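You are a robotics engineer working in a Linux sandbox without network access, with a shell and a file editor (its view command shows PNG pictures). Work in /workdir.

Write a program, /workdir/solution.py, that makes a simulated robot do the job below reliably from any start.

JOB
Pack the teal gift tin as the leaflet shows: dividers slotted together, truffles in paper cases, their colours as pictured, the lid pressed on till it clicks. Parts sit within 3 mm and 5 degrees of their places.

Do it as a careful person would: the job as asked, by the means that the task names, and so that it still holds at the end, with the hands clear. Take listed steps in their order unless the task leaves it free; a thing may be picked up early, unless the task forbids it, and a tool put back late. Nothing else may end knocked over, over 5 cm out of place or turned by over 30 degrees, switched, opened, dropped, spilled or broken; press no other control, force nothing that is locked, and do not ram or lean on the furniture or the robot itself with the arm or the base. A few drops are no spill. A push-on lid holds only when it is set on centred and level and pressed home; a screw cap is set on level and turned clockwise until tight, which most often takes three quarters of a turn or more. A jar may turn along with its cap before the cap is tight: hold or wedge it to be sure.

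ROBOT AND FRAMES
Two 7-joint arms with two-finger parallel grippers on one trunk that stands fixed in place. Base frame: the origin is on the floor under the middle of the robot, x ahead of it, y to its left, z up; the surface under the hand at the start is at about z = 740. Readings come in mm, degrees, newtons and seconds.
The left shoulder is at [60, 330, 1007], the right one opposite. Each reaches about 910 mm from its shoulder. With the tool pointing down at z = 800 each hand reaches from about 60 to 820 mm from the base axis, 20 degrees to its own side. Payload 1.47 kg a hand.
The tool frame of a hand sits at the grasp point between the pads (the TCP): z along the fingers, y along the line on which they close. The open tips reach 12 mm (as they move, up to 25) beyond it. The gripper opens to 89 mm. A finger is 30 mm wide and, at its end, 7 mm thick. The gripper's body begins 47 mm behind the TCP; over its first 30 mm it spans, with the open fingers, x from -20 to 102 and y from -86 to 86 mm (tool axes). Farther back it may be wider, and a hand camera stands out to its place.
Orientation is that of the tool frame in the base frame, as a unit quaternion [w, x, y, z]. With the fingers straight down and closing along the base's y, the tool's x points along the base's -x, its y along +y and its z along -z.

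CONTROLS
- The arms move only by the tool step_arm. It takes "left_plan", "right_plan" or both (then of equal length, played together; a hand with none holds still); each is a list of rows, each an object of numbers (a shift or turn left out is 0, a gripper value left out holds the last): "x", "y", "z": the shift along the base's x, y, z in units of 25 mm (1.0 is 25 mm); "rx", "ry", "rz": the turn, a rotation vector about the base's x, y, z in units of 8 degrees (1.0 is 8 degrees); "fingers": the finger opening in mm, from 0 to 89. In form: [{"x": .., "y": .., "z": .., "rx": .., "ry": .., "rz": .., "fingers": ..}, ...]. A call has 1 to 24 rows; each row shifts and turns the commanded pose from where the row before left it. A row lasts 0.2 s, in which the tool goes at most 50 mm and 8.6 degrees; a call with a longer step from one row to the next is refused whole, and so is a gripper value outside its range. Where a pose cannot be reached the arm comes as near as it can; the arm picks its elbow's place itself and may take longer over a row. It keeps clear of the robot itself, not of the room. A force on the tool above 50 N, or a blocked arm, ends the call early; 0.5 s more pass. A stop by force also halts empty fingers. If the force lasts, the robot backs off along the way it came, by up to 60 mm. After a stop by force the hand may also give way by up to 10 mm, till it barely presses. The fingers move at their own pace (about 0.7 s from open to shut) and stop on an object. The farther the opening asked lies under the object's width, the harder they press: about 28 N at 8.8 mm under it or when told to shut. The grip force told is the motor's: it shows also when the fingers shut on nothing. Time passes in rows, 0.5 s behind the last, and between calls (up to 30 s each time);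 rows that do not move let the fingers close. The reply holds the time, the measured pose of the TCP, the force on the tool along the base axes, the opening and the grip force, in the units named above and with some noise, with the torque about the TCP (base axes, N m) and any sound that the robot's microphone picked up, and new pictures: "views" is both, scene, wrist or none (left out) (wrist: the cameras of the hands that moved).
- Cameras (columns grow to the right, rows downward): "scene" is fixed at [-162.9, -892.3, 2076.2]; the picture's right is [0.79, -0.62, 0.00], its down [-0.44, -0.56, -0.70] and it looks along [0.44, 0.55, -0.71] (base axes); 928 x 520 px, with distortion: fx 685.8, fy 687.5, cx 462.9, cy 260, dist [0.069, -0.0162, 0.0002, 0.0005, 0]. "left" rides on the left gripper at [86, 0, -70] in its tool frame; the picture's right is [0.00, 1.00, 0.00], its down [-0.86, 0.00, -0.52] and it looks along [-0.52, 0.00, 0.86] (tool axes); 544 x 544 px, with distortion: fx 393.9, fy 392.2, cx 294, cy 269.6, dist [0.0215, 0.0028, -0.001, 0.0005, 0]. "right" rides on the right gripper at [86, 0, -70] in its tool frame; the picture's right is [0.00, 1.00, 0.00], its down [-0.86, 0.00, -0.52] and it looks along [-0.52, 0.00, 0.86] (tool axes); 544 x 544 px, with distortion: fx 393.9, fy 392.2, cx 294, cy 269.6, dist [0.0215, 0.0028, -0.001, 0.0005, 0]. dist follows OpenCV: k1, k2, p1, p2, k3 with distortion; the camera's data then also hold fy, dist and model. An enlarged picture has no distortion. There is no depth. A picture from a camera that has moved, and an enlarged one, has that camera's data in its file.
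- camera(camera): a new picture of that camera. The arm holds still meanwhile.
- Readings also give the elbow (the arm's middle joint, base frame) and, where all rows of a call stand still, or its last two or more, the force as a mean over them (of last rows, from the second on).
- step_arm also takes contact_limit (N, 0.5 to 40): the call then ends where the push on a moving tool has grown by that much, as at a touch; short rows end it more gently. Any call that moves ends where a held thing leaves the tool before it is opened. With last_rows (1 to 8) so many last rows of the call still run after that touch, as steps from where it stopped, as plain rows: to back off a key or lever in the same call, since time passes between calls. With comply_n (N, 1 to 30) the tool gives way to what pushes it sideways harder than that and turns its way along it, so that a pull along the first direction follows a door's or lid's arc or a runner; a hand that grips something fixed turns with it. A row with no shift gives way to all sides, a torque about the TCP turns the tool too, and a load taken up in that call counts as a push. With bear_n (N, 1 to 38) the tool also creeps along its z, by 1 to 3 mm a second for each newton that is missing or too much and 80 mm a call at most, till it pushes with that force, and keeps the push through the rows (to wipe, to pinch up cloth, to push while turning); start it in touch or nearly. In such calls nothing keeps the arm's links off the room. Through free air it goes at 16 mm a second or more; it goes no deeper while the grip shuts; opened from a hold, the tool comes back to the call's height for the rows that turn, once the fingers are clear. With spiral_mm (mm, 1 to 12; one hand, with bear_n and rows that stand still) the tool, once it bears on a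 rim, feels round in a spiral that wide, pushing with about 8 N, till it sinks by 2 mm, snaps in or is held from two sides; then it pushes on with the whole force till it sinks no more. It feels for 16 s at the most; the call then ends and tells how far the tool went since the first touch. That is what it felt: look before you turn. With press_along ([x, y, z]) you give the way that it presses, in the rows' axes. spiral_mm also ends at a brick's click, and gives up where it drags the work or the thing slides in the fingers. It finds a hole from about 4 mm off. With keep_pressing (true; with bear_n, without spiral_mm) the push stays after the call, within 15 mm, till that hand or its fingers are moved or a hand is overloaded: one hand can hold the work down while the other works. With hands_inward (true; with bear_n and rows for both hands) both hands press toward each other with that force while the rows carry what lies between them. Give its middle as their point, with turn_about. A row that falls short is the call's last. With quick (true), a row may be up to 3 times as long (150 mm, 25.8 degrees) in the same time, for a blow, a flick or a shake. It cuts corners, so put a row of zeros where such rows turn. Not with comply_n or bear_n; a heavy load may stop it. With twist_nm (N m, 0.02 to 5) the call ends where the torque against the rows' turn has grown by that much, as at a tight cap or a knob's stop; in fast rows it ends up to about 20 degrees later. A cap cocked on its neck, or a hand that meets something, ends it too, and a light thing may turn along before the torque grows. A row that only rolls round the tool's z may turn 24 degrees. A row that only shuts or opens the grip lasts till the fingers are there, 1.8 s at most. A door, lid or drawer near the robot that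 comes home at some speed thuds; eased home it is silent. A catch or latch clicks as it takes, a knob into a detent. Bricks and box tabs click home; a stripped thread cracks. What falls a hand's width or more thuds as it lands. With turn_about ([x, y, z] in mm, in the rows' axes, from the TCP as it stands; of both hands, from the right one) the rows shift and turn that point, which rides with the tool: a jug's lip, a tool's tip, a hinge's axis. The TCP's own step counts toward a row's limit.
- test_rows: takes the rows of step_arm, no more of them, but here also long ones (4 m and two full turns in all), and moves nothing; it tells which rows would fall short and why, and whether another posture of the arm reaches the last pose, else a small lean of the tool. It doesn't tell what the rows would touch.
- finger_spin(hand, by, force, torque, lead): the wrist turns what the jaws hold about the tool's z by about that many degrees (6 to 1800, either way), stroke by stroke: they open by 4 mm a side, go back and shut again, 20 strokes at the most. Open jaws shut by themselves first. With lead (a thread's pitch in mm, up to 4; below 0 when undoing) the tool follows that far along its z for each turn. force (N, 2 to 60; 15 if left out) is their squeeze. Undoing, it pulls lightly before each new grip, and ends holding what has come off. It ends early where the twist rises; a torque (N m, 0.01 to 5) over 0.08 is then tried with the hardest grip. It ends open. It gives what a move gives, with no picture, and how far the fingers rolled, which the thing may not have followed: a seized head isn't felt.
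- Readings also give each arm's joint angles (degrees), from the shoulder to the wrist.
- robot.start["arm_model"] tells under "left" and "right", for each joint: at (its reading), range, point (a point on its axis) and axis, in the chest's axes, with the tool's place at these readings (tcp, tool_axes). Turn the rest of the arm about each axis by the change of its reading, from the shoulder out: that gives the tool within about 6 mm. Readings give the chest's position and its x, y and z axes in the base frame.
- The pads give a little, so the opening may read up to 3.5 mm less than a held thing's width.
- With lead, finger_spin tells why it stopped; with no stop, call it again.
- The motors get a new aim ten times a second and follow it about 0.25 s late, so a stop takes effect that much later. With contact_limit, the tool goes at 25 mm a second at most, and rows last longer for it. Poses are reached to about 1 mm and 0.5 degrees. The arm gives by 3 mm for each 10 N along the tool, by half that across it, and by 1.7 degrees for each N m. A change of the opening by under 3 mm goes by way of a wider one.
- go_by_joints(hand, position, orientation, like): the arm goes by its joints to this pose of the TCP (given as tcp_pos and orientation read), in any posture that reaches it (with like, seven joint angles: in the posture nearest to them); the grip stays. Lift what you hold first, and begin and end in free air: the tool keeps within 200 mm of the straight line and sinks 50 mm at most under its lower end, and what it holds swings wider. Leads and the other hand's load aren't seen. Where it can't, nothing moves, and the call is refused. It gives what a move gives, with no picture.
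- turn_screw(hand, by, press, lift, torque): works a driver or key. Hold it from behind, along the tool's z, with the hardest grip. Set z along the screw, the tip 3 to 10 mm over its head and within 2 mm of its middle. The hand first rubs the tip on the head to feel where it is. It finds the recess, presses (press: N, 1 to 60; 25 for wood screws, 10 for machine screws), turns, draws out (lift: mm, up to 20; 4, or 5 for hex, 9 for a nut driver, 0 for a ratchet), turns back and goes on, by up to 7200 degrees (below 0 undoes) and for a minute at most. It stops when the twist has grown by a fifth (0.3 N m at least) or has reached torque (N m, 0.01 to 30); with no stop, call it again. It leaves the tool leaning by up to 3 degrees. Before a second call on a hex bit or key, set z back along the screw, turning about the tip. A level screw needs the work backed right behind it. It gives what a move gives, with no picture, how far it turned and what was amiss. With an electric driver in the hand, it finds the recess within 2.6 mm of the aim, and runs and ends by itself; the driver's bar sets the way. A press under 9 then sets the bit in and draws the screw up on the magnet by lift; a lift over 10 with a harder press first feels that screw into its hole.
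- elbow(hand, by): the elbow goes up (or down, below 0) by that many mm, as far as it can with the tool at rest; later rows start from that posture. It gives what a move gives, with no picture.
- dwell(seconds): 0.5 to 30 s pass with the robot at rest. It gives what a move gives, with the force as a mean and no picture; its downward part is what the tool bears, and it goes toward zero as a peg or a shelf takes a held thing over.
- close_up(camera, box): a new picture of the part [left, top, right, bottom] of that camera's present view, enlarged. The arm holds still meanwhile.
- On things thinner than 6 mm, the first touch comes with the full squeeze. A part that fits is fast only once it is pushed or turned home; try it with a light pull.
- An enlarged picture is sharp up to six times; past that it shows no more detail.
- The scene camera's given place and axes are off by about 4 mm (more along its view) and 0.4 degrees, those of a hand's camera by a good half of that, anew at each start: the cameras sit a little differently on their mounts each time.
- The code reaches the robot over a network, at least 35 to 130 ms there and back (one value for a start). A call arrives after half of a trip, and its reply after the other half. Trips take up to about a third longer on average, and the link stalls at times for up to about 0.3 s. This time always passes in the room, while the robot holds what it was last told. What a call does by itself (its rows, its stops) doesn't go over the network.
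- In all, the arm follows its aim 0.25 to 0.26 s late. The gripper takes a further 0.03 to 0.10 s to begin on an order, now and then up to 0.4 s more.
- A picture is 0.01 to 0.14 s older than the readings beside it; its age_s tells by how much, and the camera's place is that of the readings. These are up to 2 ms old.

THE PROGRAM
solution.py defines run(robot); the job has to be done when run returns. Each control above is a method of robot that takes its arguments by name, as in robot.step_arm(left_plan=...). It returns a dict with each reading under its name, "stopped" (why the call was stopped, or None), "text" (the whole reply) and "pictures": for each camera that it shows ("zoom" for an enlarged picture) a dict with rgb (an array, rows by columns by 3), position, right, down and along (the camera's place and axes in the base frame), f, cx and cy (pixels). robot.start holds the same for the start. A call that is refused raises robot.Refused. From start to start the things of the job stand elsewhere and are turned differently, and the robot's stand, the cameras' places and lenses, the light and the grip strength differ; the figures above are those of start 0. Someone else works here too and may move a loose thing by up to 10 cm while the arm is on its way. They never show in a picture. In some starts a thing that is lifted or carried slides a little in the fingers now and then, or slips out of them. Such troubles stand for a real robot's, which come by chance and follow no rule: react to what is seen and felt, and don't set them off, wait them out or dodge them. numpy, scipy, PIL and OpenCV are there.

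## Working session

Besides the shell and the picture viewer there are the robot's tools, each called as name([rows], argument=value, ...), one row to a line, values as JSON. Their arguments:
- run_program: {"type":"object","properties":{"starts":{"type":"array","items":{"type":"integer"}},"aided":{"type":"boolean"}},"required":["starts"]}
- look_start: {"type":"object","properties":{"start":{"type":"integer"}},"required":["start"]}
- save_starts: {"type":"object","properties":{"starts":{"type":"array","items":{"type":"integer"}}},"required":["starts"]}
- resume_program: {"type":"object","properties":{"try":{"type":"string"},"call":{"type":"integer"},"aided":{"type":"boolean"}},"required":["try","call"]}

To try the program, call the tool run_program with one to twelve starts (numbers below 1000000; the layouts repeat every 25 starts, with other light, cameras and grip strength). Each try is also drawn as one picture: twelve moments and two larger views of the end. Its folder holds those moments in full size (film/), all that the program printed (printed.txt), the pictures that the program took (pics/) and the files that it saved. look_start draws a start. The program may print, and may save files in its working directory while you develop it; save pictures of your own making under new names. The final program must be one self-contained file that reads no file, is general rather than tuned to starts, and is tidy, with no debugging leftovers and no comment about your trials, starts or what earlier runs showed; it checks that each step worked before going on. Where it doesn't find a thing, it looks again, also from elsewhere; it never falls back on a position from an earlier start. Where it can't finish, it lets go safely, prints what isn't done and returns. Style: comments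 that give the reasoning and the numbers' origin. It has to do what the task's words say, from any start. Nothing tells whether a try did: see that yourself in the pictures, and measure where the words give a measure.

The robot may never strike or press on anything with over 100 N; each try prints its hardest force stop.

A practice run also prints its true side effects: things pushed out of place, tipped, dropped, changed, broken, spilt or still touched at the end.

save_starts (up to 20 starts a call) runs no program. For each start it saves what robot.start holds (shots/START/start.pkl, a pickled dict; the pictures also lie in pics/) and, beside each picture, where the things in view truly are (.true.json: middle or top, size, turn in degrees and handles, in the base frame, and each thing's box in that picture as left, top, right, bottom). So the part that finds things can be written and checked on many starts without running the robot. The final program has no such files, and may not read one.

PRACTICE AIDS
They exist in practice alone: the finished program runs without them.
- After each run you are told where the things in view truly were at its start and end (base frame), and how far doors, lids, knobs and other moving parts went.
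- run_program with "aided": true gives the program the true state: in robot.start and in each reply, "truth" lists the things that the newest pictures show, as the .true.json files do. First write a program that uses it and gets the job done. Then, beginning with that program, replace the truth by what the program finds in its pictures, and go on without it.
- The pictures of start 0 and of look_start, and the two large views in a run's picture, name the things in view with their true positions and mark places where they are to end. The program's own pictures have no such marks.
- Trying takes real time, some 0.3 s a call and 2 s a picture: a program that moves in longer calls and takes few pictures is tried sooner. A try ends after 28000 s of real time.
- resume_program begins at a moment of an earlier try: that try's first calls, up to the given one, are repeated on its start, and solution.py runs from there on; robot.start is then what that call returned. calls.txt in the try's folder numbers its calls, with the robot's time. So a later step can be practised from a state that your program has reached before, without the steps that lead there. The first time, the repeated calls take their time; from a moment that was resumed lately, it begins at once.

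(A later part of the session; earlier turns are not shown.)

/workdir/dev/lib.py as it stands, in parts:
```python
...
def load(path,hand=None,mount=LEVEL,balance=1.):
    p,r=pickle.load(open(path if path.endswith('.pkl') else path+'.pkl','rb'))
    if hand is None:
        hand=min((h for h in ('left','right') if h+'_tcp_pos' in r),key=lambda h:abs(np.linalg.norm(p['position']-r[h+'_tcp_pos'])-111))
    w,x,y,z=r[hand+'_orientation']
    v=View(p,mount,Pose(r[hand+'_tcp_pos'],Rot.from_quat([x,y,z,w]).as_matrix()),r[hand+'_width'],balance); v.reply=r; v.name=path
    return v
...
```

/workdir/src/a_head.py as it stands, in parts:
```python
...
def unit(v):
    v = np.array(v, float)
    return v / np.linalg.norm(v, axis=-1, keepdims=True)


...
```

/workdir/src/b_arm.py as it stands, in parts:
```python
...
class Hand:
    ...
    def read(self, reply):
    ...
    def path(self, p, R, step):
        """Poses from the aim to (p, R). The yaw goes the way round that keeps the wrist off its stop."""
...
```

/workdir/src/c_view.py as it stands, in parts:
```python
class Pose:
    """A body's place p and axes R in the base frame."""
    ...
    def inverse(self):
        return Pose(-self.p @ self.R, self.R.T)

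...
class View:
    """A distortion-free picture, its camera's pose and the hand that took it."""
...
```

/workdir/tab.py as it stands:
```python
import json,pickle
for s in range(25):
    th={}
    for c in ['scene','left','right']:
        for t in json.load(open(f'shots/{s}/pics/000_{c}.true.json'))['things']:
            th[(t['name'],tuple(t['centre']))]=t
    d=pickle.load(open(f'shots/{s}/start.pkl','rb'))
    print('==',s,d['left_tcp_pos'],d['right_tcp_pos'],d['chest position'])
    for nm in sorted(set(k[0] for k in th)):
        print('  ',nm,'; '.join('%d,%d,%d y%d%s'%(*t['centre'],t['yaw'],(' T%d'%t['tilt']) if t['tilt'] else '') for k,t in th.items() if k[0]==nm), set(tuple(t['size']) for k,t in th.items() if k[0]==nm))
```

```bash
cd /workdir && cat src/c_view.py src/d_tin.py dev/lib.py dev/dbg.py dev/t_cal.py dev/mont.py dev/e7.py
```

```text
class Pose:
    """A body's place p and axes R in the base frame."""

    def __init__(self, p, R):
        self.p, self.R = np.array(p, float), R

    def out(self, points):
        return self.p + np.asarray(points, float) @ self.R.T

    def into(self, points):
        return (np.asarray(points, float) - self.p) @ self.R

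    def __matmul__(self, other):
        return Pose(self.out(other.p), self.R @ other.R)

    def inverse(self):
        return Pose(-self.p @ self.R, self.R.T)

    def nudged(self, d):
        """Shifted by d[:3] mm along and turned by d[3:] degrees about its own axes."""
        return self @ Pose(d[:3], turn(d[3:]))

    @property
    def yaw(self):
        return heading(self.R[:, 0])

    @property
    def tilt(self):
        return np.degrees(np.arccos(np.clip(self.R[2, 2], -1, 1)))


LEVEL = Pose([0, 0, 0], np.eye(3))


class View:
    """A distortion-free picture, its camera's pose and the hand that took it."""

    def __init__(self, picture, mount, hand, opening, balance):
        self.rgb = picture['rgb'].astype(np.float32) * balance + 2
        self.f, self.centre = picture['f'], np.array([picture['cx'], picture['cy']])
        axes = np.array([picture['right'], picture['down'], picture['along']], float).T
        self.told = Pose(picture['position'], Rot.from_matrix(axes).as_matrix())
        self.camera = self.told @ mount
        self.hand, self.opening = hand, opening
        self.made = {}

    def signal(self, kind):
        if kind not in self.made:
            self.made[kind] = kind(*np.moveaxis(cv2.GaussianBlur(self.rgb, (0, 0), 0.7), -1, 0)).astype(np.float32)
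        return self.made[kind]

    def project(self, points):
        X = self.camera.into(points)
        return self.centre + self.f * X[..., :2] / np.maximum(X[..., 2:], 1)

    def sees(self, points, margin=0.):
        """Which points lie in the picture and are not behind the hand's own fingers."""
        uv = self.project(points)
        seen = np.all((uv > margin) & (uv < np.array(self.rgb.shape[1::-1]) - 1 - margin), axis=-1)
        eye, X = self.hand.into(self.camera.p), self.hand.into(points)
        tip = tip_length(self.opening)
        for x in (17, 6, -6, -17):                  # slices through the fingers' width
            share = (eye[0] - x) / np.maximum(eye[0] - X[..., 0], 1e-6)
            y, z = np.abs(eye[1] + share * (X[..., 1] - eye[1])), eye[2] + share * (X[..., 2] - eye[2])
            outer = self.opening / 2 + np.where(z > tip - 7, 8, np.where(z > tip - 36, 15, 45))
            seen &= ~((share < 1) & (z < tip + 2) & (y > self.opening / 2 - 2) & (y < outer))
        return seen

    def sample(self, image, uv):
        uv = np.asarray(uv, np.float32)
        grid = uv if uv.ndim == 3 else uv.reshape(1, -1, 2)
        got = cv2.remap(image, grid, None, cv2.INTER_LINEAR, borderMode=cv2.BORDER_REPLICATE)
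        return got if uv.ndim == 3 else got[0]

    def at(self, kind, points):
        return self.sample(self.signal(kind), self.project(points))

    def on_level(self, uv, z):
        rays = np.c_[(np.atleast_2d(uv) - self.centre) / self.f, np.ones(len(np.atleast_2d(uv)))] @ self.camera.R.T
        return self.camera.p + rays * ((z - self.camera.p[2]) / rays[:, 2:])


def grid(centre, half, step):
    """Points of a level square; rows run along y, columns along x."""
    ticks = np.arange(-half, half + step / 2, step)
    x, y = np.meshgrid(centre[0] + ticks, centre[1] + ticks)
    return np.stack([x, y, np.full_like(x, centre[2])], -1)


def search(image, points, marks, yaws):
    """Best level placing of a template, a list of (points, weight), on an image sampled at a grid's points."""
    step = points[0, 1, 0] - points[0, 0, 0]
    half = int(max(np.linalg.norm(m[:, :2], axis=1).max() for m, _ in marks) / step) + 2
    best = (-np.inf, None)
    for yaw in yaws:
        kernel = np.zeros((2 * half + 1,) * 2, np.float32)
        for m, weight in marks:
            col, row = np.rint(m[:, :2] @ yawed(yaw)[:2, :2].T / step + half).astype(int).T
            np.add.at(kernel, (row, col), weight / len(m))
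        score = cv2.filter2D(image.astype(np.float32), -1, kernel, borderType=cv2.BORDER_CONSTANT)
        at = np.unravel_index(score.argmax(), score.shape)
        if score[at] > best[0]:
            best = (score[at], Pose(points[at], yawed(yaw)))
    return best


def segment(a, b, outward, spacing=2.):
    """Edge samples from a to b, as rows of point, tangent and the direction that leads off the body."""
    a, b = np.array(a, float), np.array(b, float)
    n = max(1, int(np.linalg.norm(b - a) / spacing))
    points = a + (np.arange(n)[:, None] + 0.5) / n * (b - a)
    return np.c_[points, np.tile(np.r_[unit(b - a), outward], (n, 1))]


def rectangle(half_x, half_y, z, corner=0., spacing=2.):
    """Edge samples of a level rectangle's four sides, stopping `corner` short of its corners."""
    sides = []
    for s in (1, -1):
        sides.append(segment([corner - half_x, s * half_y, z], [half_x - corner, s * half_y, z], [0, s, 0], spacing))
        sides.append(segment([s * half_x, corner - half_y, z], [s * half_x, half_y - corner, z], [s, 0, 0], spacing))
    return np.vstack(sides)


def find_edges(view, pose, samples, kind, contrast, reach):
    """Seek each sample's edge within `reach` mm: the place where the signal drops most on the way off the body."""
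    P = pose.out(samples[:, :3])
    uv = view.project(P)
    along = unit(view.project(P + 0.1 * samples[:, 3:6] @ pose.R.T) - uv + 1e-9)
    normal = along[:, ::-1] * [1, -1]
    normal *= np.sign(np.sum(normal * (view.project(P + 0.1 * samples[:, 6:9] @ pose.R.T) - uv), 1))[:, None]
    scale = view.f / np.linalg.norm(pose.p - view.camera.p)
    step = max(0.5, 0.1 * scale)
    ticks = np.arange(-np.ceil(reach * scale / step) - 8, np.ceil(reach * scale / step) + 9) * step
    lines = uv[:, None] + ticks[None, :, None] * normal[:, None]
    profile = sum(view.sample(view.signal(kind), lines + 0.3 * scale * k * along[:, None]) for k in (-1, 0, 1)) / 3
    drop = -ndimage.gaussian_filter1d(profile, 1.6, axis=1, order=1)
    i = 8 + drop[:, 8:-8].argmax(1)
    n = np.arange(len(i))
    before, peak, after = drop[n, i - 1], drop[n, i], drop[n, i + 1]
    offset = ticks[i] + step * np.clip((after - before) / np.maximum(2 * (2 * peak - before - after), 1e-9), -1, 1)
    seen = view.sees(P, 3)
    good = seen & (profile[n, i - 6] - profile[n, i + 6] > contrast) & (peak >= before) & (peak >= after)
    return P, normal, offset, seen, good


def fit(views, outline, pose, slack, reaches, mount_slack=None):
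    """Move a body till its outline lies on the pictures' edges.

    outline(eye) gives a list of (samples, signal, least contrast) for an eye in the body's frame; `slack` is
    how far the body may be off along and about its axes. With `mount_slack` the camera's place on the hand is
    fitted too. Returns the pose and the share of the visible outline that lies on an edge.
    """
    slack = np.r_[slack, np.zeros(6) if mount_slack is None else mount_slack] + 1e-4
    total, share = np.zeros(12), 0.
    for reach in reaches:
        rows, misses, count = [], [], 0
        for view in views:
            for samples, kind, contrast in outline(pose.into(view.camera.p)):
                P, normal, offset, seen, good = find_edges(view, pose, samples, kind, contrast, reach)
                count += seen.sum()
                P, normal, offset = P[good], normal[good], offset[good]
                X = view.camera.into(P)
                push = np.c_[normal, -np.sum(normal * X[:, :2], 1) / X[:, 2]]      # mm of edge shift per mm
                body = push @ view.camera.R.T @ pose.R
                rows.append(np.c_[body, np.radians(np.cross(pose.into(P), body)), -push, -np.radians(np.cross(X, push))])
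                misses.append(offset * X[:, 2] / view.f)
        J, miss = np.vstack(rows), np.concatenate(misses)
        if len(miss) < 8:
            return pose, 0.
        d = np.zeros(12)
        for width in np.geomspace(reach, max(reach / 6, 0.2), 6):
            weight = 1 / (1 + ((miss - J @ d) / width) ** 2) ** 2 / max(0.4, reach / 3) ** 2
            d = np.linalg.solve((J.T * weight) @ J + np.diag(slack ** -2), (J.T * weight) @ miss - total / slack ** 2)
        total += d
        pose = pose.nudged(d[:6])
        if mount_slack is not None:
            for view in views:
                view.camera = view.camera.nudged(d[6:])
        share = np.sum(np.abs(miss - J @ d) < 0.45 * max(1, reach / 1.5)) / max(count, 1)
    return pose, share
def green_lead(r, g, b):
    return g - r


def teal(r, g, b):
    return np.clip(((g - r) / (g + r) - 0.08) / 0.08, 0, 1) * (b > 0.65 * g)


RIM = [79.5, 53.5, 43.5, 1.5]
FLOOR = [75.5, 49.5, 6]


def tin_outline(eye, empty=False):
    rim = rectangle(*RIM[:3], corner=8)
    beyond = np.sum((eye - rim[:, :3]) * rim[:, 6:9], 1)
    clear = (beyond < 0) | (beyond > 30)
    rim, beyond = rim[clear], beyond[clear]
    rim[beyond > 0, 6:9] *= -1
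    side = unit(np.cross(rim[:, 3:6], rim[:, :3] - eye))
    rim[:, :3] += RIM[3] * side * np.sign(np.sum(side * rim[:, 6:9], 1))[:, None]
    if empty:
        floor = rectangle(*FLOOR, corner=8)
        floor = floor[np.sum((eye - floor[:, :3]) * floor[:, 6:9], 1) < -25]
        floor[:, 6:9] *= -1
        rim = np.vstack([rim, floor])
    return [(rim, green_lead, 12)]


def spot_tin(view, near, half):
    points = grid([near[0], near[1], 754 + RIM[2]], half, 2.)
    image = (view.at(teal, points) - 0.3) * view.sees(points)
    marks = [(rectangle(79, 53, 0), 1), (rectangle(86, 60, 0), -0.5), (rectangle(97, 71, 0), -0.25),
             (rectangle(40, 14, 0), -0.25)]
    score, pose = search(image, points, marks, range(-90, 90, 3))
    return score, Pose([pose.p[0], pose.p[1], 754], pose.R)
import glob,pickle,sys,time,os
for f in sorted(glob.glob('/workdir/src/*.py')): exec(compile(open(f).read(),f,'exec'))
np.set_printoptions(suppress=True,precision=2,linewidth=170)
def load(path,hand=None,mount=LEVEL,balance=1.):
    p,r=pickle.load(open(path if path.endswith('.pkl') else path+'.pkl','rb'))
    if hand is None:
        hand=min((h for h in ('left','right') if h+'_tcp_pos' in r),key=lambda h:abs(np.linalg.norm(p['position']-r[h+'_tcp_pos'])-111))
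    w,x,y,z=r[hand+'_orientation']
    v=View(p,mount,Pose(r[hand+'_tcp_pos'],Rot.from_quat([x,y,z,w]).as_matrix()),r[hand+'_width'],balance); v.reply=r; v.name=path
    return v
def true(run,name):
    return [t for k,t in pickle.load(open(run+'/things.pkl','rb')).items() if name in k[0]]
def draw(view,pose,outline,im=None,col=(255,0,255)):
    im=np.clip(view.rgb,0,255).astype(np.uint8).copy() if im is None else im
    for s,_,_ in outline(pose.into(view.camera.p)):
        for u in view.project(pose.out(s[:,:3])): cv2.circle(im,(int(round(u[0])),int(round(u[1]))),0,col,-1)
    return im
def sheet(ims,nc,name,size=None):
    ims=[cv2.resize(i,(size,size),interpolation=cv2.INTER_AREA) if size else i for i in ims]
    ims=[np.dstack([i]*3) if i.ndim==2 else i for i in ims]
    ims=[np.clip(i,0,255).astype(np.uint8) for i in ims]
    while len(ims)%nc: ims.append(ims[0]*0)
    cv2.imwrite('/workdir/v/%s.png'%name,np.vstack([np.hstack(ims[i:i+nc]) for i in range(0,len(ims),nc)])[:,:,::-1])
import pickle
np.set_printoptions(suppress=True,precision=2,linewidth=170)
def st(h,msg=''):
    r=h.reply
    snd=[l for l in r['text'].split('\n') if 'sound' in l or 'heard' in l or 'click' in l]
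    print(msg,'t=%.1f'%r.get('time',-1),h.p,'aim',np.round(h.aim[0],1),'w',h.width,h.squeeze,'F',h.force,'T',r[h.name+'_torque'],(r['stopped'] or '')[:70],snd or '')
def snap(robot,cam,name,box=None):
    r=robot.close_up(camera=cam,box=box or [0,0,544,544]); p=r['pictures']['zoom']
    pickle.dump((p,{k:v for k,v in r.items() if k!='pictures'}),open(name+'.pkl','wb'))
    cv2.imwrite(name+'.png',p['rgb'][:,:,::-1]); return r
def truth(r,*names):
    T=r['truth']; T=T['things'] if isinstance(T,dict) else T
    print('    TRUE','; '.join('%s %s y%s t%s'%(t['name'],t['centre'],t['yaw'],t['tilt']) for t in T if any(n in t['name'] for n in names)))
exec(open('/workdir/dev/lib.py').read())
data=[]
for run in sorted(glob.glob('runs/010_*')):
    t0=time.time()
    v=load(run+'/s1'); sc,p0=spot_tin(v,[580,80],260); p0,sh=fit([v],tin_outline,p0,[9,9,0,0,0,5],[6,3,1.5])
    print(run,'spot %.2f %.2f'%(sc,sh),p0.p,'%.1f'%p0.yaw,'%.1fs'%(time.time()-t0))
    for h in ('left','right'):
        vs=[load(f,h) for f in sorted(glob.glob(run+'/tin_%s?.pkl'%h))]
        p,sh=fit(vs,lambda e:tin_outline(e,True),p0,[9,9,2,3,3,5],[7,4,2,1.2,1.2],[3,3,3,.4,.4,.4])
        m=vs[0].told.inverse()@vs[0].camera
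        print('  ',h,p.p,turn_of(p.R),'%.2f'%sh,'mount',m.p,turn_of(m.R))
        for v in vs:
            q,s=fit([v],tin_outline,p,[3,3,0,0,0,3],[2,1.2]); print('        ',(q.p-p.p)[:2],'%.2f %.2f'%(q.yaw-p.yaw,s),end='')
        print()
        data.append((vs,p))
# residuals by edge class
res={}
for vs,p in data:
    for v in vs:
        for s,k,c in tin_outline(p.into(v.camera.p),True):
            P,n,o,seen,good=find_edges(v,p,s,k,c,1.5); o=o*v.camera.into(P)[:,2]/v.f
            eye=p.into(v.camera.p)
            for si,oi,g in zip(s,o,good):
                if g: res.setdefault(('floor' if si[2]<10 else 'rim','end' if abs(si[6])>.5 else 'side','out' if si[:3]@si[6:9]>0 else 'in', int(np.degrees(np.arctan2(abs((eye-si[:3])@si[6:9]),eye[2]-si[2]))//20*20)),[]).append(oi)
for k in sorted(res): print(k,len(res[k]),'%.2f %.2f'%(np.median(res[k]),np.std(res[k])))
import sys,cv2,numpy as np,os
# usage: mont.py out ncols gamma size files...
out,nc,g,sz=sys.argv[1],int(sys.argv[2]),float(sys.argv[3]),int(sys.argv[4])
ims=[]
for n in sys.argv[5:]:
    im=cv2.imread(n if n.endswith(('.png','.jpg')) else n+'.png')
    s=sz/max(im.shape[:2]); im=cv2.resize(im,None,fx=s,fy=s,interpolation=cv2.INTER_AREA if s<1 else cv2.INTER_CUBIC)
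    c=np.zeros((sz,sz,3),np.uint8); c[:im.shape[0],:im.shape[1]]=np.clip((im/255.)**g*255,0,255)[:sz,:sz]
    cv2.putText(c,os.path.basename(n).replace('.png',''),(4,14),0,.45,(0,255,255),1); ims.append(c)
while len(ims)%nc: ims.append(ims[0]*0)
cv2.imwrite('/workdir/v/'+out+'.png',np.vstack([np.hstack(ims[i:i+nc]) for i in range(0,len(ims),nc)]))
import time
CAM=np.array([86.,0,-70]); AL=unit([-0.518,0,0.855])
def vpose(target,dist,yaw,slant):
    R=tool(yaw,31.2-slant); return np.array(target)-R@(CAM+AL*dist),R
def box(z): 
    r=272/z; u=min(294,544-r); return [int(u-r),int(max(0,270-r)),int(u+r),int(max(0,270-r)+2*r)]
def run(robot):
    L,Rh=Hand(robot,'left'),Hand(robot,'right')
    things={}
    def sn(h,name,z=1):
        r=snap(robot,h.name,name,box(z)); 
        T=r['truth']; T=T['things'] if isinstance(T,dict) else T
        for t in T: things[(t['name'],tuple(t['centre']))]=t
        return r
    def get(n): return [t for k,t in things.items() if n in k[0]]
    def look(h,target,dist,yaw,slant,name,z):
        p,R=vpose(target,dist,yaw,slant)
        if h.chain.ease(p,R)<0: print('cannot',name); return
        h.move(p,R,step=49); sn(h,name,z)
    park={'left':[330,420,980],'right':[330,-420,980]}
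    Rh.jump(*vpose([620,-220,754],430,0,0)); 
    L.jump(*vpose([620,370,754],430,0,0)); sn(L,'s0'); sn(Rh,'s2')
    P=get('dark')[0]['centre']; look(Rh,[P[0]-30,P[1]-58,774],260,0,0,'tray',1.5)
    Rh.move(park['right'],tool(0),step=49)
    look(L,[620,80,754],430,0,0,'s1',1)
    tin=get('gift tin')[0]; T=np.array(tin['centre'])+[0,0,10]
    ld=np.array(get('long div')[0]['centre']); lid=ld+[-46,-215,0]
    def cal(h):
        az=h.chain.azimuth(T)
        for i,(yaw,slant) in enumerate([(-130,40),(-65,20),(0,0),(65,31),(130,35)]):
            look(h,T,250,az+yaw,slant,'tin_%s%d'%(h.name,i),1.25)
    cal(L)
    look(L,ld+[-36,0,0],260,0,0,'holder0',1.5); look(L,ld+[-36,0,0],240,90,25,'holder1',1.5); look(L,ld+[-36,0,0],260,25,10,'holder2',1.5)
    cs=sorted(get('case'),key=lambda t:-t['tilt']-abs(t['centre'][2]-763))
    for i,t in enumerate(cs[:3]):
        c=np.array(t['centre']); az=L.chain.azimuth(c)
        look(L,c,230,az,0,'case%da'%i,4)
        if t['tilt']: look(L,c,230,az+60,15,'case%db'%i,4)
    L.move(park['left'],tool(0),step=49)
    cal(Rh)
    look(Rh,lid,260,Rh.chain.azimuth(lid),0,'lid',1.3)
    pickle.dump(things,open('things.pkl','wb'))
    if tin['tilt']:
        # pinch the far wall and slide the tin onto the board
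        yaw=tin['yaw']; opts=[(yaw+a,d) for a,d in ((0,80),(180,80),(90,54),(270,54))]
        a,d=max(opts,key=lambda o:np.cos(np.radians(o[0])))
        G=np.array([T[0],T[1],799-14+24.5])+yawed(a)@[d,0,0]; R=tool(wrap(a+90,180))
        Rh.move(G+[0,0,60],R,fingers=20); Rh.move(G,step=10,touch=3); Rh.grip(0); st(Rh,'pinch')
        Rh.shift([0,0,3]); st(Rh,'lift'); Rh.shift([60,-20,0],step=10); st(Rh,'slid'); Rh.shift([0,0,-6],step=2,touch=3); st(Rh,'down'); Rh.grip(14); Rh.shift([0,0,70])
        things={}; look(Rh,T+[60,-20,0],250,Rh.chain.azimuth(T),0,'tin_moved',1.25); tin=get('gift tin')[0]; print(tin); T=np.array(tin['centre'])
        K=np.array([lid[0],lid[1],788.]); y0=Rh.chain.azimuth(K)
        for pitch in range(0,40,3):
            R=tool(y0,pitch)
            if Rh.chain.ease(K+[0,0,60]-R[:,2]*24.9,R)>5: break
        print('pitch',pitch)
        Rh.move(K+[0,0,50]-R[:,2]*24.9,R,fingers=40)
        Rh.move(K+[0,0,-10]-R[:,2]*24.9,step=15); Rh.settle(K+[0,0,-10]-R[:,2]*24.9); Rh.grip(0); st(Rh,'knob')
        Rh.shift([0,0,65]); st(Rh,'lift'); truth(sn(Rh,'l1'),'lid')
        R=yawed(wrap(tin['yaw']+90,180))@R
        G=np.array([T[0],T[1],788-10+45+4])-R[:,2]*24.9
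        Rh.move(G+[0,0,14],R); Rh.move(G); Rh.settle(G); st(Rh,'over'); truth(sn(Rh,'l2'),'lid','tin')
        for f in (3,8,15,25):
            Rh.shift([0,0,-20],step=2,touch=f); st(Rh,'press'); print([l for l in Rh.reply['text'].split('\n') if not l.startswith(('left','right','chest','time'))]); truth(sn(Rh,'l3_%d'%f),'lid','tin')
        Rh.shift([0,0,5]); st(Rh,'pull'); truth(sn(Rh,'l4'),'lid','tin'); Rh.shift([0,0,-5])
        Rh.grip(40); Rh.shift([0,0,80]); truth(sn(Rh,'l5'),'lid','tin')
    elif ld[0]>780:
        Rh.move(park['right'],tool(0),step=49)
        for pitch in range(0,40,1):
            R=turn([0,-pitch,0])@tool(90); G=ld+[0,0,13-9]-R[:,2]*24.2
            if L.chain.ease(G+[0,0,30],R)>0: break
        print('pitch',pitch)
        L.move(G+[0,0,70]-[20,0,0],R,fingers=14); L.move(G+[0,0,20]); L.move(G,step=5,touch=3); L.settle(G); st(L,'at')
        L.grip(0); st(L,'grip'); truth(sn(L,'d0'),'long','holder')
        for i in range(4):
            L.shift([0,0,4]); st(L,'lift'); truth(sn(L,'d%d'%(i+1)),'long','holder')
        L.shift([-10,0,30]); L.move([600,150,880],tool(90)); st(L,'level'); truth(sn(L,'d5'),'long','holder')
```

```bash
cd /workdir && cat > /tmp/m.py <<'E'
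exec(open('/workdir/dev/lib.py').read())
for s in range(0,25,2):
    st=pickle.load(open('shots/%d/start.pkl'%s,'rb'))
    for h in ('left','right'):
        p=st['pictures'][h]; w,x,y,z=st[h+'_orientation']
        H=Pose(st[h+'_tcp_pos'],Rot.from_quat([x,y,z,w]).as_matrix())
        C=Pose(p['position'],np.array([p['right'],p['down'],p['along']]).T)
        m=H.inverse()@C
        print(s,h,m.p,m.R[:,2].round(3),m.R[:,0].round(3),p['f'],p['cx'],p['cy'],p['rgb'].shape, st['chest position'] if h=='left' else '')
print(st.keys()); print(st['pictures']['left'].keys())
p,r=pickle.load(open('runs/010_start1/s1.pkl','rb')); print({k:(v if k!='rgb' else v.shape) for k,v in p.items()}); print({k:v for k,v in r.items() if k!='truth'})
E
python3 /tmp/m.py; nproc; free -g
```

```text
0 left [ 85.4   0.2 -69.5] [-0.52  0.    0.86] [ 0.  1. -0.] 393.9 294.0 269.6 (544, 544, 3) [0.1, 0.0, 1006.8]
0 right [ 85.6   0.8 -69.8] [-0.52  0.    0.85] [ 0.  1. -0.] 393.9 294.0 269.6 (544, 544, 3) 
2 left [ 85.7   0.1 -69.7] [-0.52 -0.    0.86] [0. 1. 0.] 393.9 294.0 269.6 (544, 544, 3) [-0.1, -0.1, 1007.0]
2 right [ 85.2   0.7 -69.4] [-0.52 -0.    0.86] [0. 1. 0.] 393.9 294.0 269.6 (544, 544, 3) 
4 left [ 86.   -0.2 -69.5] [-0.52 -0.    0.86] [0. 1. 0.] 393.9 294.0 269.6 (544, 544, 3) [-0.0, -0.1, 1007.0]
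4 right [ 86.3  -0.4 -69.7] [-0.52 -0.    0.86] [0. 1. 0.] 393.9 294.0 269.6 (544, 544, 3) 
6 left [ 85.5   -0.33 -69.5 ] [-0.52 -0.    0.86] [-0.  1.  0.] 393.9 294.0 269.6 (544, 544, 3) [0.1, -0.1, 1006.9]
6 right [ 85.2  -1.  -69.2] [-0.52 -0.    0.86] [0. 1. 0.] 393.9 294.0 269.6 (544, 544, 3) 
8 left [ 85.7   0.2 -69.7] [-0.52  0.    0.86] [ 0.  1. -0.] 393.9 294.0 269.6 (544, 544, 3) [-0.1, 0.0, 1007.1]
8 right [ 85.4   0.5 -69.6] [-0.52  0.    0.86] [ 0.  1. -0.] 393.9 294.0 269.6 (544, 544, 3) 
10 left [ 85.7  -0.3 -69.4] [-0.52  0.    0.86] [0. 1. 0.] 393.9 294.0 269.6 (544, 544, 3) [0.1, -0.0, 1006.9]
10 right [ 86.5  -0.4 -69.5] [-0.52  0.    0.86] [0. 1. 0.] 393.9 294.0 269.6 (544, 544, 3) 
12 left [ 85.56   0.   -69.67] [-0.52 -0.    0.85] [0. 1. 0.] 393.9 294.0 269.6 (544, 544, 3) [0.2, 0.0, 1007.0]
12 right [ 84.7   0.  -69.6] [-0.52 -0.    0.85] [0. 1. 0.] 393.9 294.0 269.6 (544, 544, 3) 
14 left [ 85.5   0.2 -69.7] [-0.52 -0.    0.86] [-0.  1.  0.] 393.9 294.0 269.6 (544, 544, 3) [-0.1, 0.1, 1007.0]
14 right [ 85.1   0.2 -69.3] [-0.52 -0.    0.86] [-0.  1.  0.] 393.9 294.0 269.6 (544, 544, 3) 
16 left [ 85.46   0.1  -69.57] [-0.52  0.    0.86] [-0.  1. -0.] 393.9 294.0 269.6 (544, 544, 3) [-0.0, -0.2, 1007.1]
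16 right [ 84.8   0.3 -69.6] [-0.52 -0.    0.86] [-0.  1. -0.] 393.9 294.0 269.6 (544, 544, 3) 
18 left [ 85.3  -0.1 -69.4] [-0.52  0.    0.86] [-0.  1. -0.] 393.9 294.0 269.6 (544, 544, 3) [-0.0, 0.1, 1006.9]
18 right [ 84.56  -0.07 -69.47] [-0.52  0.    0.86] [ 0.  1. -0.] 393.9 294.0 269.6 (544, 544, 3) 
20 left [ 85.3   0.2 -69.5] [-0.52  0.    0.85] [-0.  1. -0.] 393.9 294.0 269.6 (544, 544, 3) [-0.0, -0.1, 1007.0]
20 right [ 84.8  -0.3 -69.5] [-0.52  0.    0.85] [-0.  1. -0.] 393.9 294.0 269.6 (544, 544, 3) 
22 left [ 85.46  -0.1  -69.77] [-0.52  0.    0.86] [ 0.  1. -0.] 393.9 294.0 269.6 (544, 544, 3) [0.1, -0.0, 1006.9]
22 right [ 85.5  -0.6 -69.6] [-0.52  0.    0.86] [ 0.  1. -0.] 393.9 294.0 269.6 (544, 544, 3) 
24 left [ 85.46  -0.04 -69.57] [-0.52 -0.    0.86] [-0.  1. -0.] 393.9 294.0 269.6 (544, 544, 3) [-0.0, 0.0, 1007.2]
24 right [ 85.3   0.2 -69.6] [-0.52 -0.    0.85] [-0.  1.  0.] 393.9 294.0 269.6 (544, 544, 3) 
dict_keys(['stopped', 'text', 'time', 'left_tcp_pos', 'left_orientation', 'left_contact_force', 'left_torque', 'left_width', 'left_finger_force', 'left_joint angles', 'left_elbow', 'right_tcp_pos', 'right_orientation', 'right_contact_force', 'right_torque', 'right_width', 'right_finger_force', 'right_joint angles', 'right_elbow', 'chest position', 'chest axes', 'pictures', 'arm_model'])
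dict_keys(['position', 'right', 'down', 'along', 'f', 'cx', 'cy', 'fy', 'dist', 'model', 'age_s', 'rgb'])
{'position': array([ 622.7,   78.2, 1182. ]), 'right': array([ 0., -1.,  0.]), 'down': array([-1., -0., -0.]), 'along': array([ 0., -0., -1.]), 'f': 396.4, 'cx': 293.6, 'cy': 269.0, 'age_s': 0.024, 'rgb': (544, 544, 3)}
{'stopped': None, 'text': '1.01 times; it has an f, cx and cy of its own', '1.01 times; it has an f, cx and cy of its own': ''}
2
               total        used        free      shared  buff/cache   available
Mem:               3           0           3           0           0           3
Swap:              0           0           0
```

```bash
cd /workdir && python3 - <<'E'
import re
s=open('dev/lib.py').read()
a=s.index('def load'); b=s.index('def true')
s=s[:a]+'''TOLD=Pose([85.6,0,-69.6],np.array([[0,1,0],unit([-0.855,0,-0.518]),unit([-0.518,0,0.855])]).T)
def load(path,mount=LEVEL,balance=1.,opening=89):
    p,r=pickle.load(open(path if path.endswith('.pkl') else path+'.pkl','rb'))
    v=View(p,mount,LEVEL,opening,balance); v.hand=v.told@TOLD.inverse(); v.reply=r; v.name=path
    return v
'''+s[b:]
open('dev/lib.py','w').write(s)
s=open('dev/t_cal.py').read().replace('load(f,h)','load(f)')
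open('dev/t_cal.py','w').write(s)
E
python3 dev/t_cal.py; python3 - <<'E'
import pickle
for s in (1,5,7,8):
    print(s,[ (t['centre'],t['yaw'],t['tilt']) for k,t in pickle.load(open('/workdir/runs/010_start%d/things.pkl'%s,'rb')).items() if 'gift tin' in k[0]])
E
```

```text
runs/010_start1 spot 0.52 0.97 [590.28 -68.5  754.  ] 19.8 0.6s
   left [589.73 -65.29 752.92] [-0.05  0.23 20.38] 0.96 mount [-4.07  0.37  1.16] [-0.06  0.27 -0.6 ]
         [-0.46  0.02] 0.12 0.95         [-0.02 -0.22] 0.12 1.00         [0.02 0.04] -0.01 1.00         [-0.11 -0.08] 0.07 0.99         [0.1  0.05] -0.04 0.97
   right [589.23 -65.11 752.62] [-0.05  0.09 19.8 ] 0.97 mount [-0.45 -1.39 -2.39] [-0.05 -0.19  0.04]
         [-0.19 -0.17] -0.03 1.00         [-0.07  0.15] 0.05 1.00         [0.17 0.07] 0.01 1.00         [ 0.   -0.09] -0.05 0.97         [0.39 0.17] 0.01 1.00
runs/010_start5 spot 0.81 0.62 [485.59 136.36 754.  ] -1.0 0.6s
   left [485.85 138.98 751.01] [ 0.15 -1.97 -1.4 ] 0.96 mount [-2.96 -2.03  4.65] [-0.34 -0.04 -0.25]
         [-0.05  0.16] -0.03 1.00         [0.03 0.04] -0.01 1.00         [-0.01 -0.07] 0.02 1.00         [0.23 0.08] 0.08 1.00         [ 0.01 -0.14] 0.03 1.00
   right [485.35 138.9  751.3 ] [ 0.08 -1.95 -1.55] 0.92 mount [-0.41  2.58  3.61] [0.02 0.25 0.08]
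         [0.56 0.02] -0.04 0.99         [-0.16 -0.03] 0.06 1.00         [0.05 0.  ] -0.00 1.00         [-0.11 -0.07] -0.02 1.00         [-0.03  0.05] 0.03 1.00
runs/010_start7 spot 0.50 0.94 [527.48 183.86 754.  ] -2.3 0.6s
   left [531.17 186.18 753.04] [ 0.1   0.03 -2.47] 0.98 mount [-0.93 -0.54  3.04] [ 0.32 -0.26  0.16]
         [ 0.06 -0.03] -0.02 1.00         [-0.06 -0.06] 0.03 1.00         [-0.02 -0.02] 0.00 1.00         [0.07 0.18] -0.01 0.99         [ 0.29 -0.02] 0.01 1.00
   right [531.63 186.19 753.92] [ 0.17  0.03 -2.84] 0.92 mount [-1.25  0.94  3.17] [-0.07  0.03  0.43]
         [0.25 0.06] -0.06 0.97         [ 0.43 -0.05] -0.04 1.00         [-0.01  0.01] 0.03 1.00         [-0.42  0.02] 0.03 1.00
runs/010_start8 spot 0.63 0.81 [589.06  15.14 754.  ] -90.4 0.7s
   left [589.08  10.77 753.59] [  0.23   0.08 -90.47] 0.97 mount [ 3.98  0.99 -1.57] [0.06 0.02 0.13]
         [ 0.03 -0.04] 0.04 1.00         [0.01 0.1 ] -0.03 1.00         [-0.04 -0.05] 0.03 1.00         [ 0.07 -0.02] -0.03 1.00         [-0.07  0.12] 0.04 1.00
   right [589.11  11.07 753.41] [  0.09   0.13 -90.8 ] 0.97 mount [ 1.52 -3.31  2.14] [ 0.25 -0.23  0.79]
         [0.04 0.08] -0.02 1.00         [-0.19  0.06] -0.07 1.00         [ 0.07 -0.21] 0.06 1.00         [-0.03  0.15] -0.05 1.00         [-0.09 -0.05] -0.05 0.99
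('floor', 'end', 'in', 0) 1179 0.05 0.34
('floor', 'end', 'in', 20) 773 0.00 0.28
('floor', 'end', 'in', 40) 316 0.06 0.18
('floor', 'side', 'in', 0) 2355 0.03 0.14
('floor', 'side', 'in', 20) 1134 -0.03 0.20
('floor', 'side', 'in', 40) 267 0.00 0.11
('rim', 'end', 'in', 0) 314 -0.07 0.19
('rim', 'end', 'in', 20) 90 0.03 0.25
('rim', 'end', 'out', 0) 1305 0.02 0.18
('rim', 'end', 'out', 20) 945 0.01 0.16
('rim', 'end', 'out', 40) 540 -0.03 0.18
('rim', 'side', 'in', 0) 561 -0.02 0.10
('rim', 'side', 'in', 20) 549 0.02 0.09
('rim', 'side', 'out', 0) 2201 0.01 0.08
('rim', 'side', 'out', 20) 1207 0.00 0.14
('rim', 'side', 'out', 40) 639 -0.00 0.11
1 [([590.0, -65.0, 776.0], 20.0, 0)]
5 [([485.0, 139.0, 775.0], -1.0, 2)]
7 [([531.0, 186.0, 776.0], -2.0, 0)]
8 [([589.0, 10.0, 776.0], -90.0, 0)]
```

```bash
cd /workdir; python3 dev/mont.py a 3 1 520 runs/010_start7/s{0,1,2} runs/010_start5/s{0,1,2} runs/010_start8/s{0,1,2}; python3 tab.py | head -40 | cut -c1-260
```

```text
== 0 [446.4, 121.4, 1042.7] [527.4, -314.1, 1025.3] [0.1, 0.0, 1006.8]
   coconut truffle 654,-217,774 y-40; 654,-333,774 y110 {(32.0, 31.0, 30.0)}
   dark truffle 714,-217,774 y-90; 714,-275,774 y160 {(32.0, 31.0, 30.0)}
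   gift tin 588,-62,776 y-179 {(162.0, 110.0, 45.0)}
   long divider 795,175,771 y-90 {(155.0, 2.0, 26.0)}
   paper case 465,100,756 y130 T72; 591,116,763 y-127; 519,191,763 y168; 860,264,757 y-88 T73; 517,271,763 y146; 650,337,763 y91 {(42.0, 40.0, 19.0)}
   pistachio truffle 714,-333,774 y10; 654,-275,774 y60 {(32.0, 31.0, 30.0)}
   short divider 723,175,771 y-90; 759,175,771 y-90 {(103.0, 2.0, 26.0)}
== 1 [290.0, 512.4, 1080.8] [408.1, -218.4, 1035.1] [0.1, -0.1, 1007.2]
   coconut truffle 701,-233,774 y-39; 702,-349,774 y111 {(32.0, 31.0, 30.0)}
   dark truffle 761,-233,774 y-89; 762,-291,774 y161 {(32.0, 31.0, 30.0)}
   gift tin 590,-65,776 y20 {(162.0, 110.0, 45.0)}
   long divider 836,161,771 y-89 {(155.0, 2.0, 26.0)}
   paper case 613,236,763 y-110; 629,78,763 y4; 727,306,763 y166; 612,314,763 y62; 546,157,763 y139; 534,68,763 y-43 {(42.0, 40.0, 19.0)}
   pistachio truffle 762,-349,774 y11; 702,-291,774 y61 {(32.0, 31.0, 30.0)}
   short divider 764,160,771 y-89; 800,160,771 y-89 {(103.0, 2.0, 26.0)}
== 2 [403.3, 283.0, 1047.1] [385.9, -66.9, 1084.4] [-0.1, -0.1, 1007.0]
   coconut truffle 654,-67,774 y-40; 654,-183,774 y110 {(32.0, 31.0, 30.0)}
   dark truffle 714,-67,774 y-90; 714,-125,774 y160 {(32.0, 31.0, 30.0)}
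   gift tin 503,33,775 y89 T2 {(162.0, 110.0, 45.0)}
   long divider 795,325,771 y-90 {(155.0, 2.0, 26.0)}
   paper case 630,459,763 y75; 542,286,763 y56; 565,185,763 y-84; 681,236,763 y81; 701,431,763 y-46; 501,185,763 y42 {(42.0, 40.0, 19.0)}
   pistachio truffle 714,-183,774 y10; 654,-125,774 y60 {(32.0, 31.0, 30.0)}
   short divider 723,325,771 y-90; 759,325,771 y-90 {(103.0, 2.0, 26.0)}
== 3 [410.7, 214.1, 1022.1] [452.7, -96.6, 1053.7] [-0.0, -0.0, 1007.0]
   coconut truffle 604,-117,774 y-40; 604,-233,774 y110 {(32.0, 31.0, 30.0)}
   dark truffle 664,-117,774 y-90; 664,-175,774 y160 {(32.0, 31.0, 30.0)}
   gift tin 481,-78,776 y-83 {(162.0, 110.0, 45.0)}
   long divider 745,275,771 y-90 {(155.0, 2.0, 26.0)}
   paper case 538,143,763 y72; 814,326,749 y90; 581,340,763 y145; 679,410,763 y89; 563,427,763 y-179; 456,401,763 y-150 {(42.0, 40.0, 19.0)}
   pistachio truffle 664,-233,774 y10; 604,-175,774 y60 {(32.0, 31.0, 30.0)}
   short divider 673,275,771 y-90; 709,275,771 y-90 {(103.0, 2.0, 26.0)}
== 4 [412.7, 209.5, 1034.1] [375.1, -112.3, 1083.0] [-0.0, -0.1, 1007.0]
   coconut truffle 604,-167,774 y-40; 604,-283,774 y110 {(32.0, 31.0, 30.0)}
   dark truffle 664,-167,774 y-90; 664,-225,774 y160 {(32.0, 31.0, 30.0)}
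   gift tin 503,9,776 y-65 {(162.0, 110.0, 45.0)}
   long divider 745,225,771 y-90 {(155.0, 2.0, 26.0)}
   paper case 568,152,763 y164; 601,254,763 y-159; 529,326,763 y-27; 684,358,763 y89; 616,387,763 y125; 455,239,763 y-39 {(42.0, 40.0, 19.0)}
   pistachio truffle 664,-283,774 y10; 604,-225,774 y60 {(32.0, 31.0, 30.0)}
   short divider 673,225,771 y-90; 709,225,771 y-90 {(103.0, 2.0, 26.0)}
```

View /workdir/v/a.png

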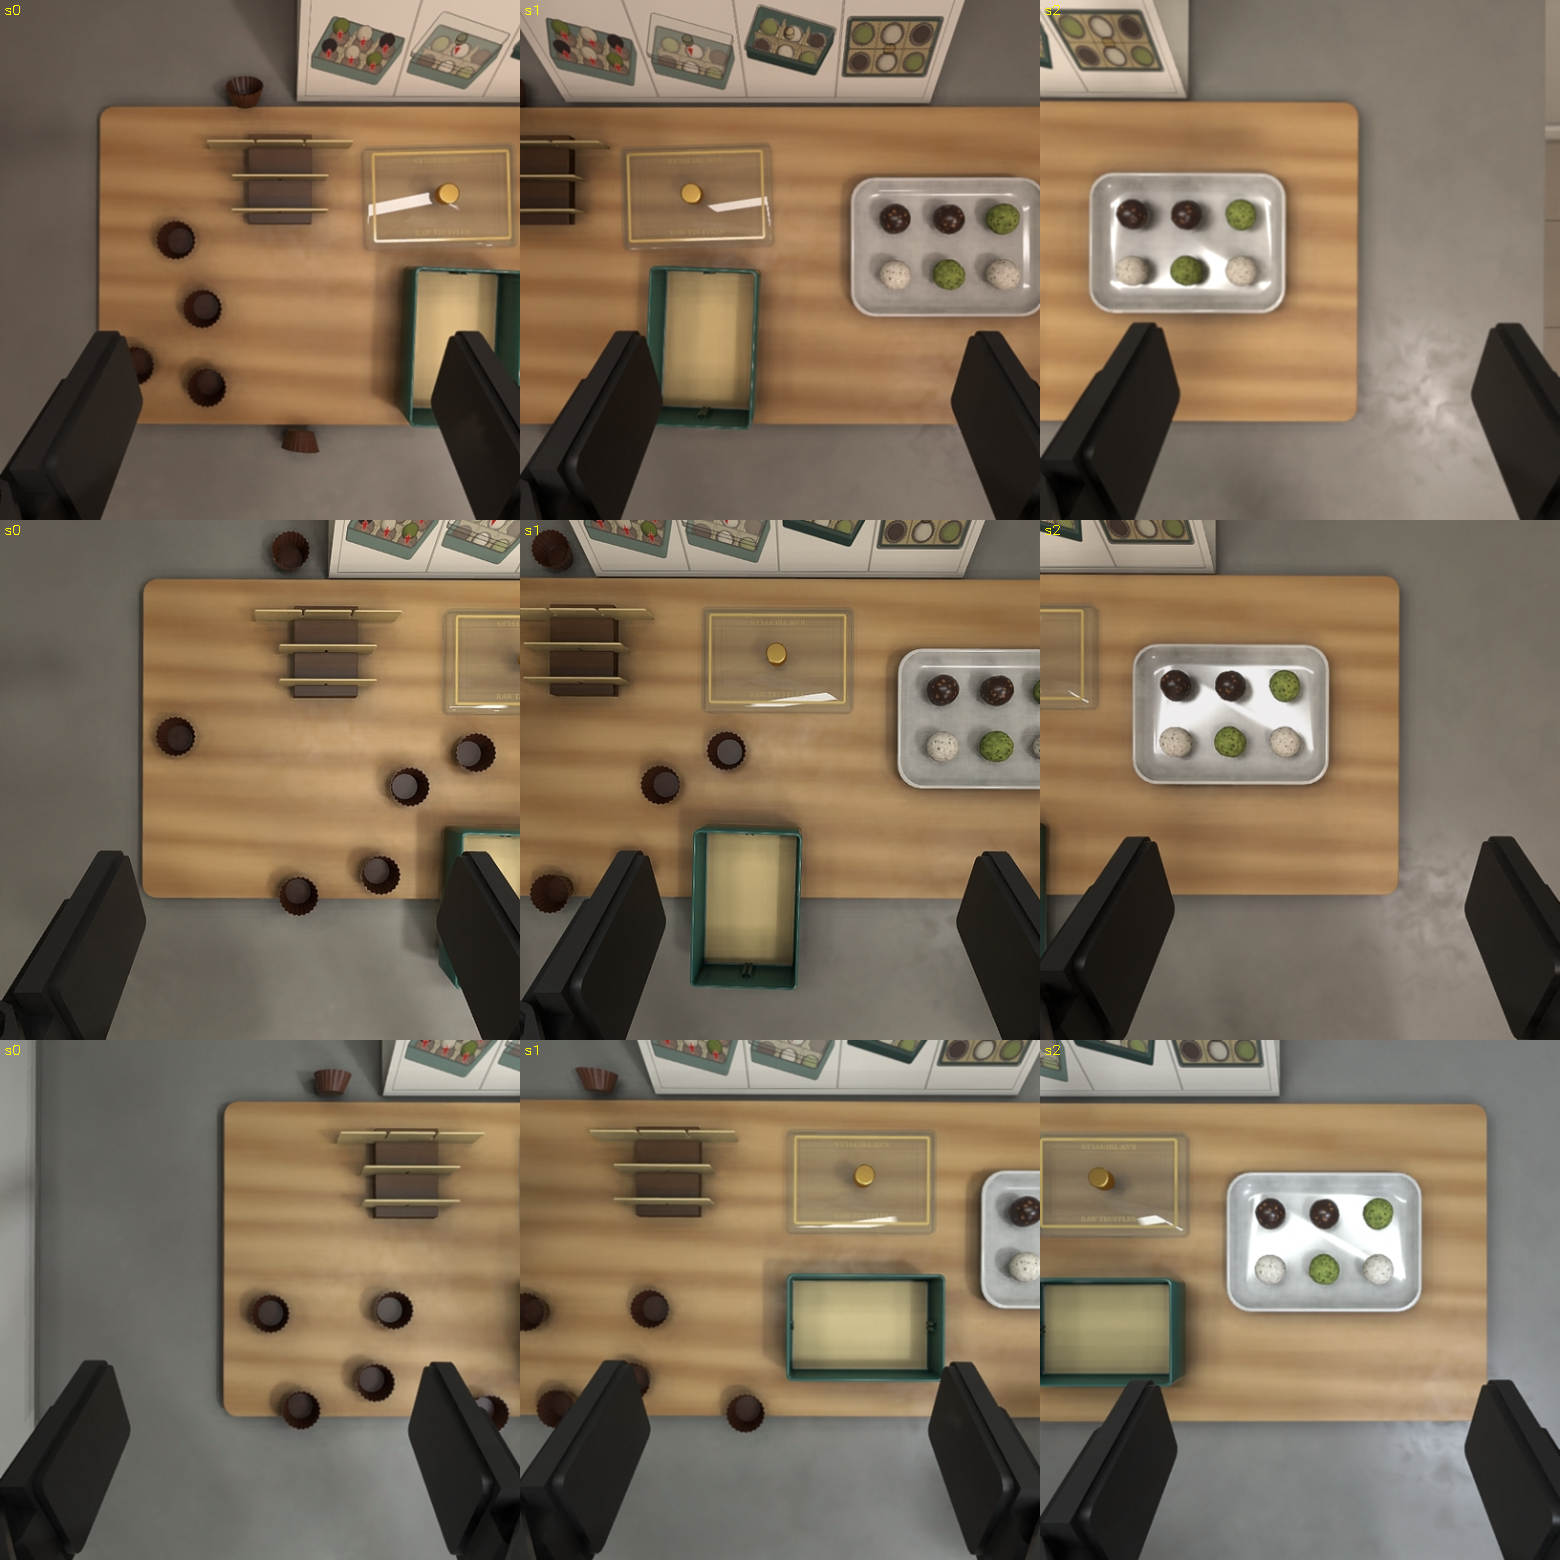

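```bash
cd /workdir && ls runs/007_start23/*.pkl runs/009_start23/*.pkl runs/010_start5/*.pkl | xargs -n1 basename | tr '\n' ' '; python3 dev/mont.py a 4 1 390 runs/010_start7/holder{0,1,2} runs/010_start1/d0 runs/010_start7/case{0a,0b,1a,1b} runs/010_start5/{tray,lid,l1,l2} runs/010_start5/{l5,case0a,case1a} runs/010_start8/case0b
```

```text
c_in.pkl c_up.pkl long_done.pkl long_grip.pkl long_in.pkl long_over.pkl pressed.pkl s1_done.pkl s1_grip.pkl s1_in.pkl s1_over.pkl s2_done.pkl s2_grip.pkl s2_in.pkl s2_over.pkl c_dn.pkl c_done.pkl f0.pkl f1.pkl f2.pkl f3.pkl f4.pkl f5.pkl f6.pkl f7.pkl f8.pkl l0.pkl l1.pkl l2.pkl l3_15.pkl l3_3.pkl l3_8.pkl l4.pkl t0.pkl t1.pkl t2.pkl t3.pkl case0a.pkl case1a.pkl case2a.pkl holder0.pkl holder1.pkl holder2.pkl l1.pkl l2.pkl l3_15.pkl l3_25.pkl l3_3.pkl l3_8.pkl l4.pkl l5.pkl lid.pkl s0.pkl s1.pkl s2.pkl things.pkl tin_left0.pkl tin_left1.pkl tin_left2.pkl tin_left3.pkl tin_left4.pkl tin_moved.pkl tin_right0.pkl tin_right1.pkl tin_right2.pkl tin_right3.pkl tin_right4.pkl tray.pkl [ WARN:0@0.123] global loadsave.cpp:275 findDecoder imread_('runs/010_start7/case0a.png'): can't open/read file: check file path/integrity
Traceback (most recent call last):
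  File "/workdir/dev/mont.py", line 7, in <module>
    s=sz/max(im.shape[:2]); im=cv2.resize(im,None,fx=s,fy=s,interpolation=cv2.INTER_AREA if s<1 else cv2.INTER_CUBIC)
             ^^^^^^^^
AttributeError: 'NoneType' object has no attribute 'shape'
```

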